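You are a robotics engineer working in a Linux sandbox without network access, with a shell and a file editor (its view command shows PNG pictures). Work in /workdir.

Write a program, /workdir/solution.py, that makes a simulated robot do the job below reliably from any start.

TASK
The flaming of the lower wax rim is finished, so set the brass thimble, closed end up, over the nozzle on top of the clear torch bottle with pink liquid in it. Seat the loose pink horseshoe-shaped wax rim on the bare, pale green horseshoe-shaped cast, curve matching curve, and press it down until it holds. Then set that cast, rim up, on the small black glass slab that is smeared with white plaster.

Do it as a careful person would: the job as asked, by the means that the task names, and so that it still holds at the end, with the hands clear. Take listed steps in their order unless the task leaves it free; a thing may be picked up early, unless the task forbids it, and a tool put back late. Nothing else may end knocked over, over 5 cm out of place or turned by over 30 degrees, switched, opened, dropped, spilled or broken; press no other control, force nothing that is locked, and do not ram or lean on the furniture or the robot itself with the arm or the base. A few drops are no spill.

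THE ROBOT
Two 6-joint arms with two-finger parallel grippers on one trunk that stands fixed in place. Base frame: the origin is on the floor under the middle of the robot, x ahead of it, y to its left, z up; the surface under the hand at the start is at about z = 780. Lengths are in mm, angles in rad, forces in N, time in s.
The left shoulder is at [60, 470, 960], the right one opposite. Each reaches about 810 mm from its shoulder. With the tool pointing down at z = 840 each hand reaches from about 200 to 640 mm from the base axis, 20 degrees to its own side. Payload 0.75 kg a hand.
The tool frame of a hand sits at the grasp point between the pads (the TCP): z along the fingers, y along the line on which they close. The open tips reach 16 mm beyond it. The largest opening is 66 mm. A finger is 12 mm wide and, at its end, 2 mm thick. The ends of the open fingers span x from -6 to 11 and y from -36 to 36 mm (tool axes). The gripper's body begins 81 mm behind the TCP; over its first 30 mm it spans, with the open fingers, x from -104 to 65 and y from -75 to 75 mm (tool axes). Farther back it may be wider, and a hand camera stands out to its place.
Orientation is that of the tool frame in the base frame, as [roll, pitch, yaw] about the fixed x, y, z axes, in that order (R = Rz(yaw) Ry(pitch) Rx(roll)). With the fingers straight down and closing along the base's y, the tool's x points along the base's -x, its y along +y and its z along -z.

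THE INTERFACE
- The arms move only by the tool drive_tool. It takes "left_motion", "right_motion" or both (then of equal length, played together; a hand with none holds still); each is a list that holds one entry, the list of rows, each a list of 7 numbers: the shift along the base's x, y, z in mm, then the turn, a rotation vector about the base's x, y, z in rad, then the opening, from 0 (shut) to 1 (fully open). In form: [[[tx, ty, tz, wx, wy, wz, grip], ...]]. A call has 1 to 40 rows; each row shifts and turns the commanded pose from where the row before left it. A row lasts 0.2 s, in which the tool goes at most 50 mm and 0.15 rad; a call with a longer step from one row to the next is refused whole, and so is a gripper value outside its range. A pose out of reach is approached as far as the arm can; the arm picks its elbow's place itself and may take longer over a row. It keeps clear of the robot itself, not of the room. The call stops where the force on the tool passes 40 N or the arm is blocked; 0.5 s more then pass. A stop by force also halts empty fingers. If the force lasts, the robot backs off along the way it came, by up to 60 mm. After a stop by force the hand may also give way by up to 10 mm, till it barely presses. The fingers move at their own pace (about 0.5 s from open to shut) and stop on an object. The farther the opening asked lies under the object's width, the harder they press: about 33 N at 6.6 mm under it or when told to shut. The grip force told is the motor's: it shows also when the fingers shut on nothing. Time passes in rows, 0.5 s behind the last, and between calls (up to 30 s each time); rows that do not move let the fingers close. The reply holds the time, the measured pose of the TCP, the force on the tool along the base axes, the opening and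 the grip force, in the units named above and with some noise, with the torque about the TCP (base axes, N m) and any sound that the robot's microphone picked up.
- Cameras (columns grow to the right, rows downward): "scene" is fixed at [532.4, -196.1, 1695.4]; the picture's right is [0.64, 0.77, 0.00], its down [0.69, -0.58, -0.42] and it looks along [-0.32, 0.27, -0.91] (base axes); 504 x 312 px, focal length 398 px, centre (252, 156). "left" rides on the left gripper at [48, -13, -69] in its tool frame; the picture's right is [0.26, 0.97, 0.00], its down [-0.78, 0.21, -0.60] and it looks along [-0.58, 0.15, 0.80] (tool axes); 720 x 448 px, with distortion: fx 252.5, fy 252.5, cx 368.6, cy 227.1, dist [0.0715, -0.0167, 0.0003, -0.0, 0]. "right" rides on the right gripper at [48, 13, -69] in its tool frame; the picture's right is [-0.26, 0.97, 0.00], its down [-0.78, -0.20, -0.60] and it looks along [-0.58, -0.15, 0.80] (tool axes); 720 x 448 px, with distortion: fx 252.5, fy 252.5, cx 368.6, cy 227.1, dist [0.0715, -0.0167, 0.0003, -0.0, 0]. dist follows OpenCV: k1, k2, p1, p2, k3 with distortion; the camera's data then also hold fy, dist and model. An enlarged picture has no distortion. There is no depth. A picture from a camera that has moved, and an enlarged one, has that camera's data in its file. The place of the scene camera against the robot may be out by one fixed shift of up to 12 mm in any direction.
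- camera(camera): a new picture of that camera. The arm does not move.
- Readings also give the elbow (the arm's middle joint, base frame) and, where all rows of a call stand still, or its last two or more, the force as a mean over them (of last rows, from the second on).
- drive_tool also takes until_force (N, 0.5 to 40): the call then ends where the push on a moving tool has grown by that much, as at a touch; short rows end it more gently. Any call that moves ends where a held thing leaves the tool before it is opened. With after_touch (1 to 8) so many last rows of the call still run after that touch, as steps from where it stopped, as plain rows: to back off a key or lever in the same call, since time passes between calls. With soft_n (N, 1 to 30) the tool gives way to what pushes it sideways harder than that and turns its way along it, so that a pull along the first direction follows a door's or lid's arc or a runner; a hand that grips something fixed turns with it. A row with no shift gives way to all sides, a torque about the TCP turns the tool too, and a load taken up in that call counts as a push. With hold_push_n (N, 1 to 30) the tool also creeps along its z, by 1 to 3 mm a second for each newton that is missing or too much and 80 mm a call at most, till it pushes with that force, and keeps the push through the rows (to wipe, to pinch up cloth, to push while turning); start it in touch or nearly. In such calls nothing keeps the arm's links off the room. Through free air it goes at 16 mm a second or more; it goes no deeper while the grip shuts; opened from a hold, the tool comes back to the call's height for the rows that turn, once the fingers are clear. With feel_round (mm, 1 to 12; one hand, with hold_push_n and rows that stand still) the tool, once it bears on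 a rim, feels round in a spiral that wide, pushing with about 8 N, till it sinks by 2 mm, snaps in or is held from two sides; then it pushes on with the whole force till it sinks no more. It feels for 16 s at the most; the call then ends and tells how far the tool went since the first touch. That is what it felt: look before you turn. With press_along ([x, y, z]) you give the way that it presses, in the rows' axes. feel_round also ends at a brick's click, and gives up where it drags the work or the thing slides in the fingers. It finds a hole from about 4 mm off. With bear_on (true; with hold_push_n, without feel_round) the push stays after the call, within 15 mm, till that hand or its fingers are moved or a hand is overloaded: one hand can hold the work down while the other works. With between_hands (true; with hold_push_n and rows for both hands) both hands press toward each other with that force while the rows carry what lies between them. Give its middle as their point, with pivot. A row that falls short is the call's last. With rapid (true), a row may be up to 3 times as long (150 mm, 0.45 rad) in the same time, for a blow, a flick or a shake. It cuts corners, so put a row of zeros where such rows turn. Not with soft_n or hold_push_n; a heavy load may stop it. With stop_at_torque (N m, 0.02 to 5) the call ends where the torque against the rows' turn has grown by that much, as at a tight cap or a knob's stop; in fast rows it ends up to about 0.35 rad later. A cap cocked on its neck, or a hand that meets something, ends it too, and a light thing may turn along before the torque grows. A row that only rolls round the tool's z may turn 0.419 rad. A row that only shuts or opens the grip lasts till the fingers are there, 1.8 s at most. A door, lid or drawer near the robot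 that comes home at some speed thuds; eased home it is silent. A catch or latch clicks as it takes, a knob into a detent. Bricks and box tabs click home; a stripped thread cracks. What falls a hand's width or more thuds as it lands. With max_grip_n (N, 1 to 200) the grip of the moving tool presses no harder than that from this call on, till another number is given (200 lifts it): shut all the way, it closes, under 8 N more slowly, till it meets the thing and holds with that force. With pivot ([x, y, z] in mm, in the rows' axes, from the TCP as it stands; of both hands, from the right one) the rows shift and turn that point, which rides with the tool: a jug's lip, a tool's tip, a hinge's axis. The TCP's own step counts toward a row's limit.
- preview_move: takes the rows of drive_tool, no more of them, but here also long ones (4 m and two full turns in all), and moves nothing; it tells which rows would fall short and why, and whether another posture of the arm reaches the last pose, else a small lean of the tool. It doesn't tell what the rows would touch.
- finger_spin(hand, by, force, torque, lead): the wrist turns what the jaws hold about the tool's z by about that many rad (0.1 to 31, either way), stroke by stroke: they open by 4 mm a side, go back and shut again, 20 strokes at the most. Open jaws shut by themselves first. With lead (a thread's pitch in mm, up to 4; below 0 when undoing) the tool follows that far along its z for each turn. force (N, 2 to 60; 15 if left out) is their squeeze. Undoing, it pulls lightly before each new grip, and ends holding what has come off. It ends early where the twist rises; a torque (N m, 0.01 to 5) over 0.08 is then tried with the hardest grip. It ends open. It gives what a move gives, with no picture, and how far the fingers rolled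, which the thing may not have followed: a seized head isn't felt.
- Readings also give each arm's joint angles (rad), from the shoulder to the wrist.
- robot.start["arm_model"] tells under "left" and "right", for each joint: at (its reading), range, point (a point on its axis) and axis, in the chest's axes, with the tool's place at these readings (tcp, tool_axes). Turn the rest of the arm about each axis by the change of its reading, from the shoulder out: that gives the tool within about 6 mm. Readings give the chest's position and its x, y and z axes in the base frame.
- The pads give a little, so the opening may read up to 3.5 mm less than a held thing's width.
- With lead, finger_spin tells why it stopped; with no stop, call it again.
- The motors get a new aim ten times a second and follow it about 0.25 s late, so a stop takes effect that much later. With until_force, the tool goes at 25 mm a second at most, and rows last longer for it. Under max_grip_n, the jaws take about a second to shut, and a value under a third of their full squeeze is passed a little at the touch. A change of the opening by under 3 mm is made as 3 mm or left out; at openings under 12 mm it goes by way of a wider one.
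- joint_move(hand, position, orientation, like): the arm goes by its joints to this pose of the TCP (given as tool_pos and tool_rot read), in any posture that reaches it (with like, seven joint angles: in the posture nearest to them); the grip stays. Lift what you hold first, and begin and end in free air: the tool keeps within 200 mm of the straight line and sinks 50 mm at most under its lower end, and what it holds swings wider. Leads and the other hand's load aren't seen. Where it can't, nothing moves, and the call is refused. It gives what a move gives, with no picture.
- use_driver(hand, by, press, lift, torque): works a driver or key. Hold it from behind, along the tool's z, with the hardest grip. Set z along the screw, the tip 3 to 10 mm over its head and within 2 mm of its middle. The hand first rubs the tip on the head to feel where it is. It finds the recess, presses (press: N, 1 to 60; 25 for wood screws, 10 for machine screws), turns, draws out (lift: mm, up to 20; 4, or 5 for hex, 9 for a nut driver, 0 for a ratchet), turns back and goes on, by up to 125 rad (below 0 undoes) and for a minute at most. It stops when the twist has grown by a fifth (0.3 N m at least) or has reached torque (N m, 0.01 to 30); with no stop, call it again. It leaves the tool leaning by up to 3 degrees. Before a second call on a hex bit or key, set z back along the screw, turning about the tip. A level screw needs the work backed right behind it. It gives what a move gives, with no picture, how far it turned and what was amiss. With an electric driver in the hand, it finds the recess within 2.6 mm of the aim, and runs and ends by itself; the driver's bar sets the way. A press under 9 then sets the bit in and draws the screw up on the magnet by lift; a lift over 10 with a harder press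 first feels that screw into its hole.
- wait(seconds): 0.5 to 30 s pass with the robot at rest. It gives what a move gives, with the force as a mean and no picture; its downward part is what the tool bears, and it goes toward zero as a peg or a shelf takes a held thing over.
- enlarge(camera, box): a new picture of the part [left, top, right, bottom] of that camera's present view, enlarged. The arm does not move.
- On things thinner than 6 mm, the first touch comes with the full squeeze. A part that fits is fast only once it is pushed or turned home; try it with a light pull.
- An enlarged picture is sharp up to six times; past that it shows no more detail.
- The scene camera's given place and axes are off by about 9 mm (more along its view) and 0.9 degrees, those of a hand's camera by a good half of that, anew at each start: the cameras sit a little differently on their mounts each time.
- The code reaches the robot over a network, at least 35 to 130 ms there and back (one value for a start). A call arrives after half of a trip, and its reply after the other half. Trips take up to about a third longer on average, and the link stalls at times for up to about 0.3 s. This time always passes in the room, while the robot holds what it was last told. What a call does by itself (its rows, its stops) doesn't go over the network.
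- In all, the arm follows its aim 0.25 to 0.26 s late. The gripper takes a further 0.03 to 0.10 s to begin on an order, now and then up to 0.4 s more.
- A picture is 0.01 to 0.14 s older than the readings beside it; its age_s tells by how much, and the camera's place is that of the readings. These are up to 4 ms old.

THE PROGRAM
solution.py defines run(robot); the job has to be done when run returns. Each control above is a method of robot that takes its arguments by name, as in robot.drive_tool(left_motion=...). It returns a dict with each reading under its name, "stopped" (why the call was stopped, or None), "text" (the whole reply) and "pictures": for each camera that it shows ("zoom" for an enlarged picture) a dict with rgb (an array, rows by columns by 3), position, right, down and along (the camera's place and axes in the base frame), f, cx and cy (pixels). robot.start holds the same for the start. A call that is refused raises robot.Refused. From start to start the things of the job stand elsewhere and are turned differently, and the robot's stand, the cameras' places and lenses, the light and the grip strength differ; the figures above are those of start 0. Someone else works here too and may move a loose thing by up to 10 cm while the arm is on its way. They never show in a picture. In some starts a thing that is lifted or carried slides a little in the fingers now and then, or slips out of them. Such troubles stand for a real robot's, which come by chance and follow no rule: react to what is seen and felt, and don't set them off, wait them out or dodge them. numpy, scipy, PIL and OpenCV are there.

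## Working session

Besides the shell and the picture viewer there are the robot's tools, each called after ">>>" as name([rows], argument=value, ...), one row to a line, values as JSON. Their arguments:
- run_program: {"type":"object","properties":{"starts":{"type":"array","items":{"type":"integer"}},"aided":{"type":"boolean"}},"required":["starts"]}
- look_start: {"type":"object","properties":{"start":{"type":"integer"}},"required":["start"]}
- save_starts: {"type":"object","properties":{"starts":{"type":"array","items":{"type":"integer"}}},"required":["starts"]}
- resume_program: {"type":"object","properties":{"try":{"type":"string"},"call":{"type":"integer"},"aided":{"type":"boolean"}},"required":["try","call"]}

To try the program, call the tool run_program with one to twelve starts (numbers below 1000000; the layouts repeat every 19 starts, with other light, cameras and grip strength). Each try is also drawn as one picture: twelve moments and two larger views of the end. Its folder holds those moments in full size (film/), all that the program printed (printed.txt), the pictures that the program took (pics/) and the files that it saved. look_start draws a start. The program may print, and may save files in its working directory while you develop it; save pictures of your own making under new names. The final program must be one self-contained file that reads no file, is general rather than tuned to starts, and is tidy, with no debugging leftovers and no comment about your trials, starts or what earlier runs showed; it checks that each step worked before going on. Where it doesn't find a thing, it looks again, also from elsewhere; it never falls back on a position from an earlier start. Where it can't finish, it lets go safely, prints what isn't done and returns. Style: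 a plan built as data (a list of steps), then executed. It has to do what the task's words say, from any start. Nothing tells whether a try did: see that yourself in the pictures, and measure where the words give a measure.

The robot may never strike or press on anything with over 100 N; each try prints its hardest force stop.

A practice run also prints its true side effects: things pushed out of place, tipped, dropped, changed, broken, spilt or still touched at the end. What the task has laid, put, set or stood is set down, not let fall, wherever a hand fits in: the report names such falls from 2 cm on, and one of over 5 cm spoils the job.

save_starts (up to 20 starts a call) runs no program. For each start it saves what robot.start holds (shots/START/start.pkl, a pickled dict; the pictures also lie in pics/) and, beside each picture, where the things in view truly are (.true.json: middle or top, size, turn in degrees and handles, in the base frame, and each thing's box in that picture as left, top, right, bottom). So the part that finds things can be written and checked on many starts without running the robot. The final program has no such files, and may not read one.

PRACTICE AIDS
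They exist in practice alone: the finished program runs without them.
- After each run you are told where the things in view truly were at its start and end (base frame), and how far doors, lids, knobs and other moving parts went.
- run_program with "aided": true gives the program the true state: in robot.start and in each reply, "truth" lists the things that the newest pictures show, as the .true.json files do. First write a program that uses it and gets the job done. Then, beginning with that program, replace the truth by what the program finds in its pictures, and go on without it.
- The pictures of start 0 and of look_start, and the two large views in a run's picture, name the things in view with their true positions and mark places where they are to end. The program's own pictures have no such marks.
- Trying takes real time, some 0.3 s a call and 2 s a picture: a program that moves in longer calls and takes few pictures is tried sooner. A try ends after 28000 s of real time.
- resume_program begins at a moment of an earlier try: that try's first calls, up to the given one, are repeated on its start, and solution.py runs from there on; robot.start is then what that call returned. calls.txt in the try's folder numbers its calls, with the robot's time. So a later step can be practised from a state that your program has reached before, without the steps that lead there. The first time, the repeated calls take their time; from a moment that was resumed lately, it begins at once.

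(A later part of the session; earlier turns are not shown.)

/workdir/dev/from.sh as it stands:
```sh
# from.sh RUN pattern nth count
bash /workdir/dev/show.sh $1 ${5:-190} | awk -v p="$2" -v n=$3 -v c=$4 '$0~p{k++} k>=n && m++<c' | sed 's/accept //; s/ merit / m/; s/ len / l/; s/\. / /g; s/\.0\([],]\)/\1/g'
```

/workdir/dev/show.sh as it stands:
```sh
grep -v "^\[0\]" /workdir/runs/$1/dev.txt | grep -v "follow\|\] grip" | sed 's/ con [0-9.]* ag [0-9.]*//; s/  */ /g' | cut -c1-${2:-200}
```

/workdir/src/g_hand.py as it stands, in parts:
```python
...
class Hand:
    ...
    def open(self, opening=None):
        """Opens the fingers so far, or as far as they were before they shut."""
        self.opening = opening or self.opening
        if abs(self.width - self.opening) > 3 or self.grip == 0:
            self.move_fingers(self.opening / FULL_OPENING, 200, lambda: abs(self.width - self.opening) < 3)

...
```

```bash
cd /workdir; for r in 020_start23 020_start19 020_start22 020_start5 020_start0; do echo $r; bash dev/from.sh $r 'snap' 1 40 230 | grep "rim left.*miss\|press\|width" | head -5 | sed 's/at \[.*\] yaw//; s/left //'; done; python3 - <<'E'
import pickle,glob
from collections import Counter
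C=Counter()
for d in sorted(glob.glob('/workdir/runs/02[03]_*'))+sorted(glob.glob('/workdir/runs/01[6789]_*')):
    for l in open(d+'/dev.txt'):
        if 'heard' in l: C[(d.split('/')[-1][:3],l.split('TEXT')[1].strip()[-40:])]+=1
print(C)
E
```

```text
020_start23
[48] v040 rim m1.00 l293 sur 0.94  -111.5 tilt 0.1 rel [ 3.8 0.3 26.8] miss [-0.3 0.6 -0.7 0.4 0.2 0.3] TRUE [354, 189, 804] -112.0 0
[49] press 5 [-2.6 2.2 -2.6] [-4.5, 4.3, 6.6] 45.00 9.50
[51] v042 rim m1.00 l266 sur 35.88  -111.3 tilt 0.6 rel [ 0.3 0.4 25 ] miss [-0.1 3.1 2.4 0.9 0.2 0.4] TRUE [354, 190, 804] -112.0 0
[53] v044 rim m1.00 l267 sur 0.44  -111.6 tilt 0.4 rel [ 0.4 0.4 24.9] miss [-0 3 2.5 0.8 0.2 0.3] TRUE [354, 188, 821] -112.0 0
[58] v047 rim m0.99 l413 sur 0.37  -112.2 tilt 0.8 rel [-0.3 -3.2 13.1] miss [ 0.2 -0.3 0.6 -1 -0.7 -0.7] TRUE [354, 189, 804] -112.0 0
020_start19
[60] v049 rim m1.00 l281 sur 1.03  -13.9 tilt 0.4 rel [ 4.1 0.1 26.3] miss [-0.1 0.5 -0.4 0.5 0.1 0.5] TRUE [293, 140, 804] -15.0 0
[61] press 5 [-1.1 1.6 -2.3] [-1.2, 1.4, 6.8] 46.10 10.50
[63] v051 rim m1.00 l269 sur 24.21  -13.8 tilt 0.3 rel [ 2.1 0.1 24.2] miss [-0.1 1.5 2.4 0.1 0.3 0.2] TRUE [292, 144, 805] -15.0 0
[65] v053 rim m1.00 l271 sur 0.24  -13.7 tilt 0.5 rel [ 2.1 0.1 24.2] miss [-0.1 1.5 2.4 0.1 0.3 0.2] TRUE [291, 144, 819] -15.0 0
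[70] v056 rim m0.98 l403 sur 0.31  -14.5 tilt 1.4 rel [-0.3 -3.4 13.6] miss [ 0.1 -0.1 0.1 -1.1 -0.7 -0.5] TRUE [293, 144, 804] -15.0 0
020_start22
[50] v044 rim m1.00 l263 sur 9.15  -15.8 tilt 0.4 rel [ 8.2 -0.6 24.2] miss [-0 0.4 1 0.2 0.2 -0 ] TRUE [343, 171, 804] -16.0 0
[51] press 5 [-0.6 0.1 -2.1] [6.4, -10.6, 7.9] 46.20 9.00
[53] v046 rim m1.00 l251 sur 15.01  -15.4 tilt 1.1 rel [ 6.7 -0.4 22.8] miss [-0.2 0.9 1.9 0.2 0.3 0.1] TRUE [342, 174, 805] -15.0 0
[55] v048 rim m1.00 l250 sur 0.23  -15.1 tilt 1.3 rel [ 6.7 -0.4 22.8] miss [-0.2 0.9 1.9 0.2 0.3 0.1] TRUE [342, 175, 822] -15.0 1
[60] v051 rim m0.98 l369 sur 0.29  -15.3 tilt 0.4 rel [-0.5 -3.6 13.8] miss [-0 -0.1 0.3 -0.8 -0.8 -0.4] TRUE [340, 176, 804] -15.0 0
020_start5
[53] v044 rim m1.00 l280 sur 2.36  -82.5 tilt 0.2 rel [ 0.9 0.2 26.1] miss [-0.2 0.3 -0.3 0.9 -0.5 0.5] TRUE [281, 269, 804] -82.0 0
[54] press 5 [-1.2 0.5 -1.1] [3.5, -2.5, 5.9] 46.80 9.10
[56] v046 rim m1.00 l271 sur 11.59  -82.4 tilt 0.4 rel [-0.1 0 24.9] miss [ 0.2 1 1.2 0.4 -0.2 0.1] TRUE [281, 269, 804] -83.0 0
[58] v048 rim m1.00 l270 sur 0.35  -82.3 tilt 0.8 rel [-0.1 0 24.8] miss [ 0.2 0.9 1.2 0.4 -0.3 0.1] TRUE [281, 268, 822] -82.0 0
[63] v051 rim m0.99 l408 sur 0.21  -73.5 tilt 0.9 rel [-0.3 -2.9 11.2] miss [ 0.4 -0 0.3 -0.5 -0.3 -0.4] TRUE [278, 263, 804] -73.0 0
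020_start0
[73] v055 rim m0.87 l260 sur 5.24  -14.1 tilt 0.7 rel [ 5.8 -0.2 24.2] miss [-0.2 1.8 1.7 0.8 0.2 0.1] TRUE [294, 142, 804] -15.0 0
[74] press 5 [-2.2 2.2 -2.6] [3.2, -5.6, 10] 46.80 8.90
[76] v057 rim m0.87 l255 sur 7.24  -14.3 tilt 0.8 rel [ 6.5 -0 21.6] miss [ 0.2 1.3 2.5 -0.2 -0.3 -0.1] TRUE [292, 145, 804] -15.0 0
[78] v059 rim m0.86 l259 sur 0.42  -14.7 tilt 0.7 rel [ 6.5 -0 21.5] miss [ 0.1 1.3 2.6 -0.4 -0.4 -0.2] TRUE [291, 146, 819] -16.0 0
[83] v062 rim m0.90 l316 sur 0.33  -17.5 tilt 0.3 rel [-0.3 -4.9 13.6] miss [-0.3 -0.3 0.5 -0.9 0.5 -0.7] TRUE [285, 148, 804] -18.0 0
Counter({('023', "['heard: snap']"): 15, ('020', "['heard: snap']"): 12, ('017', "['heard: snap']"): 12, ('023', "['heard: pop']"): 5, ('018', "['heard: thud']"): 5, ('016', "['heard: snap']"): 4, ('018', "['heard: snap']"): 1, ('019', "['heard: thud']"): 1, ('019', "['heard: thud, thud, thud, thud']"): 1, ('019', "['heard: snap']"): 1})
```

```bash
cd /workdir; wc -l src/*.py; cat src/a_head.py src/b_arm.py
```

```text
   87 src/a_head.py
   58 src/b_arm.py
  106 src/d_vision.py
  209 src/e_models.py
  109 src/f_survey.py
  174 src/g_hand.py
  202 src/h_bench.py
   98 src/i_room.py
  318 src/j_worker.py
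   63 src/k_plan.py
 1424 total
import math
from collections import namedtuple

import cv2
import numpy as np
from scipy.linalg import block_diag
from scipy.spatial.transform import Rotation

UP = np.array([0.0, 0.0, 1.0])
TABLE = 780.0
FULL_OPENING = 66.0
DOWNWARD = np.diag([-1.0, 1.0, -1.0, 1.0])


# ------------------------------------------------------------------ geometry

def turn(vector):
    """Rotation matrix of a rotation vector."""
    return cv2.Rodrigues(np.asarray(vector, float))[0]


def turn_vector(matrix):
    return Rotation.from_matrix(matrix).as_rotvec()


def frame(position=(0, 0, 0), rotation=np.eye(3)):
    pose = np.eye(4)
    pose[:3, :3], pose[:3, 3] = rotation, position
    return pose


def upright(x, y, z, yaw=0.0):
    return frame((x, y, z), turn(UP * yaw))


def small(vector):
    """Pose of a shift and a rotation vector."""
    return frame(vector[:3], turn(vector[3:]))


def difference(pose):
    """Shift and rotation vector of a pose."""
    return np.r_[pose[:3, 3], turn_vector(pose[:3, :3])]


def inverse(pose):
    return frame(-pose[:3, :3].T @ pose[:3, 3], pose[:3, :3].T)


def apply(pose, points):
    return np.asarray(points, float) @ pose[:3, :3].T + pose[:3, 3]


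def twists(pose):
    """How small shifts and turns along a pose's own axes move everything that rides on it."""
    rotation = pose[:3, :3]
    return np.block([[rotation, np.cross(pose[:3, 3], rotation.T).T], [np.zeros((3, 3)), rotation]])


def raised(pose, height):
    return frame(UP * height) @ pose


def yaw_of(pose):
    return math.atan2(pose[1, 0] - pose[0, 1], pose[0, 0] + pose[1, 1])


def tilt_of(pose):
    return math.acos(np.clip(pose[2, 2], -1, 1))


def wrapped(angle):
    return (angle + math.pi) % (2 * math.pi) - math.pi


def unit(vector):
    return vector / np.linalg.norm(vector, axis=-1, keepdims=True)


def angle_about(axis, a, b):
    """The turn about the axis that takes a toward b."""
    return math.atan2(np.linalg.det([axis, a, b]), a @ b - (a @ axis) * (b @ axis))


def pointing(heading, lean=0.0):
    """Tool rotation whose camera faces the heading, the fingers leaning that way from straight down."""
    return turn(UP * heading) @ turn([0, -lean, 0]) @ DOWNWARD[:3, :3]


# ------------------------------------------------------------------ the arms

class Kinematics:
    """One arm's six joints, the last three of which meet in the wrist."""

    JOINTS = [0, 1, 3, 4, 5, 6]

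    def __init__(self, model, chest):
        self.rest = np.array(model["at"])[self.JOINTS]
        self.limits = np.array(model["range"])[self.JOINTS]
        self.points = np.array(model["point"])[self.JOINTS] + chest
        self.axes = unit(np.array(model["axis"])[self.JOINTS])
        rotation = Rotation.from_matrix(np.array(model["tool_axes"]).T).as_matrix()
        self.tool = frame(np.array(model["tcp"]) + chest, rotation)
        self.shoulder, self.elbow, self.wrist = self.points[[1, 2, 4]]
        self.links = np.linalg.norm([self.elbow - self.shoulder, self.wrist - self.elbow], axis=1)

    def chain(self, joints):
        """How each link has moved from its place in the model."""
        moved = [np.eye(4)]
        for axis, point, angle in zip(self.axes, self.points, joints - self.rest):
            rotation = turn(axis * angle)
            moved.append(moved[-1] @ frame(point - rotation @ point, rotation))
        return moved[1:]

    def forward(self, joints):
        return self.chain(joints)[-1] @ self.tool

    def twists(self, joints):
        """How each joint moves everything that rides on the tool."""
        chain = self.chain(joints)
        axes = np.array([link[:3, :3] @ axis for link, axis in zip(chain, self.axes)])
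        points = np.array([apply(link, point) for link, point in zip(chain, self.points)])
        return np.vstack([np.cross(points, axes).T, axes.T])

    def solve(self, pose):
        """Joint angles for a tool pose with the elbow up; None beyond the arm's length."""
        motion = pose @ inverse(self.tool)
        reach, first = apply(motion, self.wrist) - self.shoulder, self.wrist - self.shoulder
        upper, fore = self.links
        bend = [(v @ v - upper ** 2 - fore ** 2) / (2 * upper * fore) for v in (reach, first)]
        if abs(bend[0]) >= 1:
            return None
        a = self.axes
        q = np.zeros(6)
        q[0] = angle_about(a[0], first, reach)
        q[2] = math.acos(bend[0]) - math.acos(bend[1])
        bent = self.elbow - self.shoulder + turn(a[2] * q[2]) @ (self.wrist - self.elbow)
        q[1] = angle_about(a[1], bent, turn(-a[0] * q[0]) @ reach)
        rest = (turn(a[0] * q[0]) @ turn(a[1] * q[1]) @ turn(a[2] * q[2])).T @ motion[:3, :3]
        along = rest @ a[5]
        offset = angle_about(a[4], a[3], a[5])
        q[4] = math.copysign(math.acos(np.clip(a[3] @ along, -1, 1)), offset) - offset
        q[3] = angle_about(a[3], turn(a[4] * q[4]) @ a[5], along)
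        q[5] = angle_about(a[5], a[4], (turn(a[3] * q[3]) @ turn(a[4] * q[4])).T @ rest @ a[4])
        return wrapped(q + self.rest)
```

```bash
cd /workdir; cat src/d_vision.py src/e_models.py
```

```text
# ------------------------------------------------------------------ pictures and outlines

def told_place(data):
    """The pose of a picture's camera as the robot tells it."""
    axes = Rotation.from_matrix(np.column_stack([data["right"], data["down"], data["along"]]))
    return frame(data["position"], axes.as_matrix())


def sample(image, pixels, border=cv2.BORDER_REPLICATE):
    pixels = pixels.astype(np.float32)
    return cv2.remap(image, pixels[..., 0], pixels[..., 1], cv2.INTER_LINEAR, borderMode=border)


class Picture:
    """A picture, its colours held as logarithms of their ratio to the bench's grey."""

    def __init__(self, data, grey=np.ones(3)):
        rgb = cv2.GaussianBlur(data["rgb"].astype(np.float32), (0, 0), 0.8)
        self.colours = np.moveaxis(np.log((rgb + 8) / grey).astype(np.float32), 2, 0)
        self.size = np.array(rgb.shape[1::-1])
        self.focal = np.array([data["f"], data.get("fy", data["f"])])
        self.centre = np.array([data["cx"], data["cy"]]) - 0.5
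        self.bulge = np.array(data.get("dist", (0, 0)))[:2]

    def project(self, points):
        """Pixels of points given in the camera's frame."""
        slopes = points[..., :2] / np.maximum(points[..., 2:], 5.0)
        square = np.minimum((slopes ** 2).sum(-1, keepdims=True), 3.5)
        return slopes * (1 + self.bulge[0] * square + self.bulge[1] * square ** 2) * self.focal + self.centre

    def blank(self):
        return np.zeros(self.size[::-1], np.uint8)

    def shows(self, pixels, hidden):
        """Which of these pixels lie inside the picture and outside a mask."""
        return sample(1 - hidden, pixels[None], cv2.BORDER_CONSTANT)[0] > 0


class Chart:
    """A square grid on the xy plane of a pose, on which a camera's view can be laid out."""

    def __init__(self, plane, reach, step):
        self.plane, self.step, self.half = plane, step, int(reach / step)

    def blank(self):
        return np.zeros((2 * self.half + 1,) * 2, np.uint8)

    def points(self):
        line = np.arange(-self.half, self.half + 1) * self.step
        return apply(self.plane, np.stack(np.meshgrid(line, line, [0.0]), -1)[:, :, 0])

    def project(self, points):
        """Grid places of points given in the camera's frame."""
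        into = inverse(self.plane)
        eye, rays = into[:3, 3], points @ into[:3, :3].T
        return (eye[:2] - rays[:, :2] * eye[2] / np.minimum(rays[:, 2:], -0.25 * abs(eye[2]))) / self.step + self.half


class Solid:
    """A body of convex pieces: the stretches between neighbouring rings of some tubes."""

    def __init__(self, *tubes):
        self.tubes, self.points = tubes, np.vstack([tube.reshape(-1, 3) for tube in tubes])
        self.pieces, first = [], 0
        for count, around, _ in (tube.shape for tube in tubes):
            self.pieces += [first + np.arange(k * around, (k + 2) * around) for k in range(count - 1)]
            first += count * around

    def cover(self, picture, pose, mask):
        """Marks what it covers in a mask and gives each piece's hull; the pose is in the camera's frame."""
        pixels = np.clip(picture.project(apply(pose, self.points)), -9000, 9000).astype(np.float32)
        hulls = [piece[cv2.convexHull(pixels[piece], returnPoints=False)[:, 0]] for piece in self.pieces]
        for hull in hulls:
            cv2.fillConvexPoly(mask, np.round(pixels[hull] * 8).astype(np.int32), 1, shift=3)
        return hulls

    def outline(self, picture, pose, hidden):
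        """Points on its visible outline, their outward normals in the picture and the length each stands for.

        What it covers is added to the mask of hidden pixels.
        """
        edges = np.vstack([np.column_stack([hull, np.roll(hull, -1)]) for hull in self.cover(picture, pose, hidden)])
        ends = picture.project(apply(pose, self.points))[edges]
        way = ends[:, 1] - ends[:, 0]
        lengths = np.linalg.norm(way, axis=1) * max(pose[2, 3], 20.0) / picture.focal[0]
        counts = np.clip(np.ceil(lengths / 1.5), 1, 60).astype(int)
        edge = np.repeat(np.arange(len(edges)), counts)
        share = ((np.arange(len(edge)) - (counts.cumsum() - counts)[edge] + 0.5) / counts[edge])[:, None]
        points = self.points[edges[edge, 0]] * (1 - share) + self.points[edges[edge, 1]] * share
        normals = unit(way[edge, ::-1] * [1, -1] + 1e-9)
        pixels = picture.project(apply(pose, points))
        seen = picture.shows(pixels + 2.5 * normals, hidden) & ((pixels > 3) & (pixels < picture.size - 4)).all(1)
        return points[seen], normals[seen], (lengths / counts)[edge][seen]


def find_edges(tone, pixels, normals, reach):
    """How far along each normal the tone falls most steeply, and by how much it falls there."""
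    steps = np.arange(-reach - 3, reach + 4)
    profile = sample(tone, pixels[:, None] + normals[:, None] * steps[:, None])
    fall = profile[:, :-4] + profile[:, 1:-3] - profile[:, 3:-1] - profile[:, 4:]
    best = 1 + (fall * (1 - 0.4 * (steps[2:-2] / reach) ** 2))[:, 1:-1].argmax(1)
    before, peak, after = (fall[np.arange(len(fall)), best + k] for k in (-1, 0, 1))
    bend = np.minimum(before - 2 * peak + after, -1e-9)
    return steps[2:-2][best] + np.clip(0.5 * (before - after) / bend, -1, 1), peak / 2


# ------------------------------------------------------------------ what the things look like

def lathe(profile, sides=32):
    """Rings of a turned shape from its (radius, height) pairs."""
    angles = np.linspace(0, 2 * math.pi, sides, endpoint=False)
    return np.array([np.column_stack([r * np.cos(angles), r * np.sin(angles), np.full(sides, z)]) for r, z in profile])


def horseshoe(curve, stations, section, widths=1.0, heights=1.0):
    """Rings of a section (outward, up) swept along an arch that opens toward y."""
    s, section = np.asarray(stations), np.asarray(section, float)
    x1, x3, y0, y2, y4 = curve
    middle = np.column_stack([x1 * s + x3 * s ** 3, y0 + y2 * s ** 2 + y4 * s ** 4, 0 * s])
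    outward = unit(np.column_stack([2 * y2 * s + 4 * y4 * s ** 3, -x1 - 3 * x3 * s ** 2, 0 * s]))
    return middle[:, None] + outward[:, None] * (widths * section[:, 0])[..., None] + UP * (heights * section[:, 1])[..., None]


def stroke(x0, y0, x1, y1, radius):
    """Rings of a smear on the slab."""
    return lathe([(radius, 5.0)] * 2, 8) + np.array([[(x0, y0, 0)], [(x1, y1, 0)]])


def fingers(width):
    """The two fingers at an opening, pointing down, the camera toward -x."""
    tip = np.array([(1.7, -0.2, -16.4), (-8.6, -0.1, -16.4), (-8.0, 1.4, -16.4), (4.5, 1.6, -16.4)])
    higher = np.array([(12.0, 2.5, 14.0), (-17.0, 3.7, 14.0), (-14.4, 13.5, 14.0), (19.7, 15.2, 14.0)])
    finger = tip + np.linspace(0, 2, 7)[:, None, None] * (higher - tip) + [0, width / 2, 0]
    return Model([Part(Solid(finger, finger * [1, -1, 1]), black)], black, -10.0, 0.4, None)


def brass(red, green, blue):
    return 0.9 * (red + green) - 1.8 * blue - 4.0 * np.maximum(red - green - 0.24, 0)


def cream(red, green, blue):
    return 1.5 * (red + green) - 2.6 * blue


def pink(red, green, blue):
    return 1.9 * red - 1.5 * green


def mint(red, green, blue):
    return 3.0 * green - 2.2 * red


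def blush(red, green, blue):
    return 3.0 * red - 1.6 * green


def white(red, green, blue):
    return 1.5 * np.minimum(red, blue)


def black(red, green, blue):
    return 0.2 - 0.5 * (red + green)


# A part's tone is about 1 on it and 0 on the bench. Parts are listed from the top down.
# The cue is the tone by which a thing is sought, the level the height at which it is matched, the slack how far
# its outline may be off the model, and the turn step the angle between the headings tried (none for a round thing).
Part = namedtuple("Part", "solid tone")
Model = namedtuple("Model", "parts cue level slack turn_step")

THIMBLE = Model([Part(Solid(lathe([(14.45, 0), (14.45, 33.2), (13.7, 34)])), brass)], brass, 22.0, 0.3, None)

TORCH = Model([Part(Solid(lathe([(8.2, 132), (7.9, 135.4), (4.3, 137), (4.3, 148), (3.2, 151), (2.2, 152.7)])), black),
               Part(Solid(lathe([(16.7, 116), (16.05, 130), (15, 131.8)])), cream),
               Part(Solid(lathe([(24, 0), (26.7, 4.4), (27.1, 35), (27.2, 65), (27, 89), (23.3, 104), (15, 112)])), blush)],
              blush, 115.0, 0.4, None)

RIM_CURVE = (31.31, -7.61, -17.05, 49.56, -7.08)
RIM_STATIONS = np.linspace(-1, 1, 21)
RIM_WAX = [(9.55, 1.2), (5.0, 14.2), (5.2, 18.4), (3.8, 20.6), (-3.8, 20.9), (-6.0, 19.2), (-6.85, 14.3), (-6.2, 5.0)]
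RIM_SADDLE = [(9.55, 1.0), (6.05, 5.4), (3.0, 6.9), (-2.5, 6.95), (-6.9, 5.85), (-10.2, 0.0)]
RIM = Model([Part(Solid(horseshoe(RIM_CURVE, 0.94 * RIM_STATIONS, RIM_WAX),
                        horseshoe(RIM_CURVE, RIM_STATIONS, RIM_SADDLE, 1.0, 1 + 0.48 * RIM_STATIONS[:, None] ** 2)), pink)],
            pink, 12.0, 0.3, 12)

CAST_CURVE = (29.01, -5.16, -20.19, 34.97, 9.06)
CAST_BASE = np.array([(8.3, -0.3), (11.1, 4.5), (12.9, 9.0), (11.9, 11.2), (5.15, 14.8),
                      (-5.2, 14.7), (-11.2, 12.0), (-12.5, 9.0), (-10.9, 4.0), (-8.4, 0.0)])
CAST_RIDGE = [(6.1, 15.0), (6.5, 16.8), (1.8, 20.7), (-1.9, 21.0), (-5.0, 18.8), (-6.0, 15.0)]
CAST_WIDTHS = np.where(CAST_BASE[:, :1] > 0,
                       [52, 94, 101, 101, 107, 97, 98, 94, 98, 94, 103, 108, 110, 99, 97, 96, 103, 106, 100, 98, 98, 102, 98, 85, 45],
                       [54, 88, 94, 99, 96, 98, 100, 105, 109, 106, 100, 101, 100, 100, 100, 105, 108, 103, 103, 93, 93, 95, 100, 89, 52]).T / 100
CAST = Model([Part(Solid(horseshoe(CAST_CURVE, np.r_[-1.1, -1.03, RIM_STATIONS, 1.03, 1.1], CAST_BASE, CAST_WIDTHS,
                                   np.r_[0.71, np.ones(23), 0.71][:, None]),
                         horseshoe(CAST_CURVE, 0.95 * RIM_STATIONS, CAST_RIDGE)), mint)], mint, 11.0, 0.35, 12)

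SLAB_SIZE = np.array([125.0, 95.0, 5.0])
LUMP_RING = np.array([(-23, -8, 0), (-19, 8, 0), (-7, 14, 0), (12, 13, 0), (24, 1, 0), (10, -12, 0), (-6, -14, 0), (-20, -11, 0)])
LUMP = np.array([LUMP_RING + (34, 25, 5), LUMP_RING + (34, 25, 8), 0.7 * LUMP_RING + (34, 25, 14)])
SMEARS = [(-48, -44, -41, -46, 2.3), (-47, -4, -34, -12, 3), (-46, 1, -33, 3.5, 2.3), (-52.5, 22.5, -48, 24, 2.8),
          (-44, 26, -44, 34.5, 2.2), (-42, 30, -35.5, 30, 2.7), (-32, 16.5, -26, 10.5, 2.8), (-20.5, 42, -16, 43, 4.3),
          (-1, 13, 6, 15, 3.7), (4, -33.5, 1, -29, 2.2), (3, -11, 16, -9, 3.3), (19.5, -19, 28, 2, 4),
          (14.5, -44.5, 22, -45, 3.5), (33, -42, 38, -41, 2.8), (47, -29, 42, -21, 2.7), (42, -21, 44, -15, 2.5),
          (51, -8, 55, -7, 3.2)]
SLAB = Model([Part(Solid(LUMP), white), Part(Solid(*[stroke(*smear) for smear in SMEARS]), white)], white, 6.0, 1.0, 5)

BENCH = Model([], None, 0.0, 0.0, None)


def joined(top, seat, bottom):
    """The model of one thing sitting fast on another, in the frame of the lower one."""
    parts = [Part(Solid(*[apply(seat, tube) for tube in part.solid.tubes]), part.tone) for part in top.parts]
    return bottom._replace(parts=parts + bottom.parts, level=bottom.level + seat[2, 3] / 2,
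                           cue=lambda *colours: np.maximum(top.cue(*colours), bottom.cue(*colours)))


def all_points(model):
    return np.vstack([part.solid.points for part in model.parts])


def bulk(model):
    """Points about 7 mm apart all over a model."""
    rings = [part.solid.points[piece].reshape(2, -1, 3) for part in model.parts for piece in part.solid.pieces]
    points = np.vstack([np.zeros((0, 3))] + [np.linspace(low, high, 6).reshape(-1, 3) for low, high in rings])
    return points[np.unique(np.round(points / 7), axis=0, return_index=True)[1]]


# ------------------------------------------------------------------ finding a model in a picture

def likeness(picture, tone):
    return np.clip(tone(*picture.colours), -0.3, 1.2)


def patches(picture, hidden, model, plane, allowed, count):
    """The places on a plane where the model's colour stands out most, in the camera's frame."""
    chart = Chart(plane, 480.0, 3.0)
    points = chart.points()
    pixels = picture.project(points)
    seen = sample(1 - hidden, pixels, cv2.BORDER_CONSTANT) * (points[..., 2] > 20)
    colour = sample(likeness(picture, model.cue), pixels)
    near, far = (cv2.GaussianBlur(colour * seen, (0, 0), size) / (cv2.GaussianBlur(seen.astype(np.float32), (0, 0), size) + 0.1)
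                 for size in (4.0, 14.0))
    strength = (near - far) * allowed(points)
    peaks = (strength == cv2.dilate(strength, np.ones((17, 17), np.uint8))) & (strength > 0.08)
    return points[peaks][np.argsort(-strength[peaks])[:count]]


def match(picture, hidden, model, trials, reach):
    """Slides trial poses over the picture; gives the best contrast between inside and surround, and its pose."""
    plane = trials[0] @ frame(UP * model.level)
    radius = np.abs(Chart(plane, 0, 1.0).project(np.vstack([apply(trial, all_points(model)) for trial in trials]))).max()
    step = min(radius, 90.0) / 40
    near = Chart(plane, min(radius, 90.0) + 8, step)
    wide = Chart(plane, near.half * step + reach, step)
    pixels = picture.project(wide.points())
    seen = sample(1 - hidden, pixels, cv2.BORDER_CONSTANT).astype(np.float32)
    colours = [sample(likeness(picture, part.tone), pixels) * seen for part in model.parts]

    def mean(colour, region):
        region = (region / max(region.sum(), 1)).astype(np.float32)
        share = cv2.matchTemplate(seen, region, cv2.TM_CCORR)
        return cv2.matchTemplate(colour, region, cv2.TM_CCORR) / np.maximum(share, 0.02), np.clip(share / 0.5, 0, 1)

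    best = (-1.0, trials[0])
    for trial in trials:
        covered, contrast = near.blank(), 0.0
        for part, colour in zip(model.parts, colours):
            above = covered.copy()
            part.solid.cover(near, trial, covered)
            inside = covered - above
            surround = cv2.dilate(inside, np.ones((9, 9), np.uint8)) * (1 - covered)
            (own, share), (other, around) = mean(colour, inside), mean(colour, surround)
            contrast = contrast + (own - other) * np.minimum(share, around) / len(model.parts)
        _, score, _, place = cv2.minMaxLoc(contrast)
        if score > best[0]:
            shift = np.r_[np.array(place) - (wide.half - near.half), 0] * step
            best = (score, frame(plane[:3, :3] @ shift) @ trial)
    return best


# A pose in the camera's frame, the weighted equations (root @ step = pull) that the edges give for a step
# from it, the share of the visible outline that lies on edges, and the length of that outline.
Fit = namedtuple("Fit", "pose root pull agreement length")


def trace(picture, hidden, model, pose, guess, spread, reaches=(5.0, 3.5, 2.0, 1.2, 1.2)):
    """Draws the model's outline onto the picture's edges, held toward a guess with the given covariance."""
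    tones = [part.tone(*picture.colours) for part in model.parts]
    firmness, step = np.linalg.inv(spread), np.zeros(6)
    for reach in reaches:
        pose = pose @ small(step)
        covered, rows = hidden.copy(), [np.zeros((0, 11))]
        for part, tone in zip(model.parts, tones):
            points, normals, lengths = part.solid.outline(picture, pose, covered)
            if len(points):
                seen = apply(pose, points)
                scale = seen[:, 2] / picture.focal[0]
                span = int(np.clip(max(reach, 3 * model.slack) / np.median(scale), 3, 40))
                offsets, falls = find_edges(tone, picture.project(seen), normals, span)
                push = np.column_stack([normals, -(normals * seen[:, :2]).sum(1) / seen[:, 2]]) @ pose[:3, :3]
                rows.append(np.column_stack([push, np.cross(points, push), np.ones(len(points)), offsets * scale,
                                             np.maximum(model.slack, 0.5 * scale), lengths, falls > 0.12]))
        rows = np.vstack(rows)
        slopes, (misses, slack, lengths, sharp) = rows[:, :7], rows[:, 7:].T
        weights = sharp * lengths / 12 / slack ** 2 / (1 + (misses / np.maximum(1.3 * slack, 0.3 * reach)) ** 2)
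        normal, right = slopes.T @ (slopes * weights[:, None]), slopes.T @ (weights * misses)
        # Blur makes an outline a little wider or narrower all round; that amount is solved for and dropped.
        swell = normal[:6, 6] / (normal[6, 6] + (np.mean(slack) if len(rows) else 1.0) ** -2)
        normal, right = normal[:6, :6] - np.outer(swell, normal[6, :6]), right[:6] - swell * right[6]
        step = np.linalg.solve(normal + firmness, right + firmness @ difference(inverse(pose) @ guess))
    root = np.linalg.cholesky(normal + 1e-6 * np.eye(6)).T
    agreement = (sharp * lengths * (np.abs(misses) < 2.5 * slack)).sum() / max(lengths.sum(), 1.0)
    return Fit(pose, root, np.linalg.solve(root.T, right), agreement, lengths.sum())
```

```bash
cd /workdir; cat src/f_survey.py src/g_hand.py
```

```text
# ------------------------------------------------------------------ where things and hands truly are

class Unknown:
    """A pose known only roughly: a first guess, and how far off that may be along and about the given axes."""

    def __init__(self, guess, spread, axes=np.eye(4)):
        self.guess = self.pose = guess
        self.spread = twists(axes) * spread

    def miss(self):
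        return difference(inverse(self.guess) @ self.pose)

    def nudge(self, step):
        self.pose = self.pose @ small(step)

    def after(self, pose):
        pose = pose @ self.pose
        return pose, {self: twists(pose)}


class JointErrors:
    """How far an arm's joints stand from their readings."""

    spread = np.diag([0.015, 0.011, 0.016, 0.04, 0.033, 0.045])

    def __init__(self):
        self.angles = np.zeros(6)

    def miss(self):
        return self.angles

    def nudge(self, step):
        self.angles = self.angles + step


class Posture(namedtuple("Posture", "kinematics errors joints")):
    """An arm at given joint readings."""

    def after(self, _):
        joints = self.joints + self.errors.angles
        return self.kinematics.forward(joints), {self.errors: self.kinematics.twists(joints)}


def follow_chain(chain):
    """The pose at the end of a chain of postures and unknowns, and how each unknown moves it."""
    pose, effects = np.eye(4), {}
    for link in chain:
        pose, effect = link.after(pose)
        effects.update(effect)
    return pose, effects


def relation(camera, thing):
    """The pose of one chain's end as seen from another's, and how each unknown changes it."""
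    (eye, moves_eye), (pose, moves_thing) = follow_chain(camera), follow_chain(thing)
    into = twists(inverse(pose))
    effects = {unknown: into @ (moves_thing.get(unknown, 0) - moves_eye.get(unknown, 0)) for unknown in {**moves_eye, **moves_thing}}
    return inverse(eye) @ pose, effects


class Survey:
    """Finds the unknowns that agree best with all the outlines fitted so far."""

    def __init__(self):
        self.sightings, self.slots, self.covariance = [], {}, np.zeros((0, 0))

    def indices(self, unknowns):
        return np.array([self.slots[unknown] + k for unknown in unknowns for k in range(6)], int)

    def expect(self, camera, thing):
        """The pose in which a camera should see a thing, and its covariance."""
        pose, effects = relation(camera, thing)
        known = [unknown for unknown in effects if unknown in self.slots]
        slopes, at = np.hstack([np.zeros((6, 0))] + [effects[unknown] for unknown in known]), self.indices(known)
        fresh = [effect @ unknown.spread for unknown, effect in effects.items() if unknown not in self.slots]
        return pose, slopes @ self.covariance[np.ix_(at, at)] @ slopes.T + sum(part @ part.T for part in fresh) + 1e-8 * np.eye(6)

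    def surprise(self, camera, thing, fit):
        """How many standard deviations a fit lies from what was expected."""
        pose, spread = self.expect(camera, thing)
        miss = fit.pull - fit.root @ difference(inverse(fit.pose) @ pose)
        return math.sqrt(miss @ np.linalg.solve(np.eye(6) + fit.root @ spread @ fit.root.T, miss))

    def add(self, camera, thing, fit):
        self.sightings.append((camera, thing, fit))
        for unknown in relation(camera, thing)[1]:
            self.slots.setdefault(unknown, 6 * len(self.slots))
        for _ in range(4):
            if self.improve() < 0.3:
                break

    def improve(self):
        """One least-squares step, in which sightings that disagree count for less; gives its size."""
        normal = block_diag(*[np.linalg.inv(unknown.spread @ unknown.spread.T) for unknown in self.slots])
        right = -normal @ np.concatenate([unknown.miss() for unknown in self.slots])
        for number, (camera, thing, fit) in enumerate(self.sightings, 1):
            pose, effects = relation(camera, thing)
            slopes, at = fit.root @ np.hstack(list(effects.values())), self.indices(effects)
            miss = fit.pull - fit.root @ difference(inverse(fit.pose) @ pose)
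            weight = 1.0 if number == len(self.sightings) else 1 / (1 + miss @ miss / 36)
            normal[np.ix_(at, at)] += weight * slopes.T @ slopes
            right[at] += weight * slopes.T @ miss
        self.covariance = np.linalg.inv(normal)
        step = self.covariance @ right
        for unknown, slot in self.slots.items():
            unknown.nudge(step[slot:slot + 6])
        return np.abs(step.reshape(-1, 6) * [1, 1, 1, 50, 50, 50]).max()


# ------------------------------------------------------------------ driving a hand

# How far a pose may be off: mm along, then rad about, its axes.
STANCE = (0.5, 0.5, 0.4, 0.003, 0.003, 0.002)
MOUNT = (2.8, 3.3, 6.2, 0.006, 0.006, 0.007)
SCENE_MOUNT = (6.0, 6.0, 11.0, 0.011, 0.011, 0.013)
FINGER_FIT = (0.3, 0.3, 0.3, 0.004, 0.004, 0.004)
RESTING = (100.0, 100.0, 0.3, 0.004, 0.004, 1.0)
FALLEN = (100.0, 100.0, 5.0, 0.12, 0.12, 1.0)
GRIPPED = (3.0, 0.8, 3.0, 0.03, 0.15, 0.05)
SET_DOWN = (4.0, 4.0, 3.0, 0.08, 0.08, 0.1)
JOINED = (0.7, 0.7, 0.7, 0.015, 0.015, 0.02)


class Trouble(Exception):
    """Something went otherwise than planned; its weight tells how much patience that takes."""

    def __init__(self, message, weight=1):
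        super().__init__(message)
        self.weight = weight


class Hand:
    """One arm: where it truly is, and how to drive it through the dead band that friction gives each joint."""

    DEAD_BAND = np.array([0.003, 0.017, 0.0085, 0.002, 0.0045, 0.0035])
    SAG = np.array([0.003, -0.004, 0.0, -0.004, -0.016, 0.002])
    STIFFNESS = np.array([150.0, 170.0, 170.0, 50.0, 50.0, 50.0]) * 1000
    MAX_SHIFT, MAX_TURN, MAX_ROWS = 45.0, 0.14, 40

    def __init__(self, robot, side):
        self.robot, self.side, self.sign = robot, side, 1 if side == "left" else -1
        self.kinematics = Kinematics(robot.start["arm_model"][side], np.array(robot.start["chest position"]))
        self.read(robot.start)
        self.aim, self.bias, self.sense = self.told.copy(), np.zeros(6), np.zeros(6)
        if tilt_of(self.told @ DOWNWARD) < 0.03:
            self.aim[:3, :3], self.bias = pointing(yaw_of(self.told @ DOWNWARD)), -self.SAG
        self.band, self.snapped = self.DEAD_BAND.copy(), False
        self.grip, self.opening, self.load = 1.0, FULL_OPENING, None
        self.errors, self.stance, self.stance_joints = JointErrors(), Unknown(np.eye(4), STANCE), self.joints

    def read(self, reply):
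        self.reply = reply
        rotation = Rotation.from_euler("xyz", reply[self.side + "_tool_rot"]).as_matrix()
        self.told = frame(reply[self.side + "_tool_pos"], rotation)
        self.width, self.squeeze = reply[self.side + "_grip_width"], reply[self.side + "_finger_force"]
        coarse = np.array(reply[self.side + "_joint angles"])[Kinematics.JOINTS]
        fine = self.kinematics.solve(self.told)
        self.joints = fine if fine is not None and np.abs(fine - coarse).max() < 0.006 else coarse

    def chain(self):
        return [Posture(self.kinematics, self.errors, self.joints), self.stance]

    @property
    def pose(self):
        return follow_chain(self.chain())[0]

    def pose_at(self, joints):
        return self.kinematics.forward(joints + self.errors.angles) @ self.stance.pose

    def joints_for(self, pose):
        joints = self.kinematics.solve(pose @ inverse(self.stance.pose))
        return None if joints is None else joints - self.errors.angles

    def new_stance(self):
        """Allows for a small error of its own in each posture from which a picture is taken."""
        if np.abs(self.joints - self.stance_joints).max() > 0.001:
            self.stance, self.stance_joints = Unknown(np.eye(4), STANCE), self.joints

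    def send(self, commands, **options):
        """Plays commanded joint angles, one set to a row; tells whether the arm went through them all."""
        rows, last = [], self.aim
        for aim in map(self.kinematics.forward, commands):
            shift, spin = aim[:3, 3] - last[:3, 3], turn_vector(aim[:3, :3] @ last[:3, :3].T)
            count = int(max(np.linalg.norm(shift) / self.MAX_SHIFT, np.linalg.norm(spin) / self.MAX_TURN)) + 1
            rows += [[float(v) for v in np.r_[shift / count, spin / count, self.grip]]] * count
            last = aim
        for first in range(0, len(rows), self.MAX_ROWS):
            self.read(self.robot.drive_tool(**{self.side + "_motion": [rows[first:first + self.MAX_ROWS]]}, **options))
            self.snapped |= any(line.startswith("heard") and "snap" in line for line in self.reply["text"].splitlines())
            if self.reply["stopped"] or "out of reach" in self.reply["text"]:
                LOG("STOP", self.reply["stopped"], self.told[:3, 3])
                self.aim, self.bias, self.sense = self.told, np.zeros(6), np.zeros(6)
                return False
        self.aim = last
        return True

    def follow(self, path, touching=False):
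        """Takes the joints through a path, and learns from where they end unless the hand may touch something."""
        start, commands = self.joints, []
        for last, joints in zip([start] + path, path):
            self.sense = np.where(np.abs(joints - last) > 0.0008, np.sign(joints - last), self.sense)
            commands.append(joints - self.bias + self.sense * self.band)
        if not self.send(commands):
            raise Trouble(self.reply["stopped"] or f"the {self.side} arm fell short")
        miss = self.joints - path[-1]
        LOG("follow", self.side, len(path), (self.joints - start) * 1000, miss * 1000, (self.told - self.kinematics.forward(path[-1]))[:3, 3])
        if not touching:
            far = np.abs(self.joints - start).max() > 0.25
            self.bias = self.bias + (1.0 if far else 0.45) * miss
            self.band = np.maximum(self.band - (0.0 if far else 0.06) * self.sense * miss, 0)

    def line(self, goal, stride):
        """Joint angles along the straight way to a pose."""
        start = self.pose
        shift, spin = goal[:3, 3] - start[:3, 3], turn_vector(goal[:3, :3] @ start[:3, :3].T)
        count = int(max(np.linalg.norm(shift) / stride, np.linalg.norm(spin) / 0.1)) + 1
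        path = [self.joints_for(frame(start[:3, 3] + shift * share, turn(spin * share) @ start[:3, :3]))
                for share in np.arange(1, count + 1) / count]
        if any(joints is None for joints in path):
            raise Trouble(f"the {self.side} arm cannot reach that far")
        return path

    def glide(self, goal, stride=10.0, touching=False):
        self.follow(self.line(goal, stride), touching)

    def swing(self, start, goal, stride=30.0):
        """Joint angles between two postures, easing in and out."""
        length = np.linalg.norm(self.kinematics.forward(goal)[:3, 3] - self.kinematics.forward(start)[:3, 3])
        count = int(1.4 * max(length / stride, np.abs(goal - start).max() / 0.13)) + 2
        return [start + (goal - start) * (1 - math.cos(math.pi * k / count)) / 2 for k in range(1, count + 1)]

    def lower(self, goal):
        """Comes down to a pose and aims a little past it, so that what the hand holds comes to rest."""
        self.glide(goal, 4.0, touching=True)
        LOG("touch", 0, (self.pose - goal)[:3, 3], self.reply[self.side + "_wrist_force"])
        self.send([self.line(raised(goal, -2.8), math.inf)[-1] - self.bias + self.sense * self.band] * 2)
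        LOG("touch", 3, (self.pose - goal)[:3, 3], self.reply[self.side + "_wrist_force"])

    def press(self, point, forces):
        """Bears straight down on a point with ever more of the forces until there is a snap, then eases off."""
        leverage = self.kinematics.twists(self.joints).T @ np.r_[-UP, np.cross(point, -UP)] / self.STIFFNESS
        rest, last, self.sense, before = self.joints - self.bias, 0.0, np.zeros(6), self.pose

        def ramp(start, end):
            return self.send([rest + force * leverage + self.band * np.tanh(2 * force * leverage / self.band)
                              for force in np.r_[np.linspace(start, end, 5)[1:], end]])

        for force in forces:
            if not ramp(last, force):
                return
            last = force
            LOG("press", force, (self.pose - before)[:3, 3], self.reply[self.side + "_wrist_force"], self.width, self.squeeze)
            if self.snapped:
                break
        ramp(last, 0.0)

    def move_fingers(self, grip, force, done):
        """Moves the fingers while the arm rests."""
        self.grip, self.sense, rest = grip, np.zeros(6), self.joints - self.bias
        for _ in range(6):
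            self.send([rest] * 4, max_grip_n=force)
            if done():
                break

    def open(self, opening=None):
        """Opens the fingers so far, or as far as they were before they shut."""
        self.opening = opening or self.opening
        if abs(self.width - self.opening) > 3 or self.grip == 0:
            self.move_fingers(self.opening / FULL_OPENING, 200, lambda: abs(self.width - self.opening) < 3)

    def shut(self, width, force):
        """Shuts the fingers with a force on something of about that width."""
        self.load = (width, force)
        self.move_fingers(0.0, force, lambda: self.squeeze > 0.6 * force or self.width < 0.6 * width)

    def holding(self):
        """Whether the shut fingers have their load; if they have gone slack on it, they are shut again first."""
        width, force = self.load
        if self.squeeze < 0.3 * force and self.width > 0.6 * width:
            self.shut(width, force)
        return self.squeeze > 0.3 * force and 0.6 * width < self.width < width + 8
```

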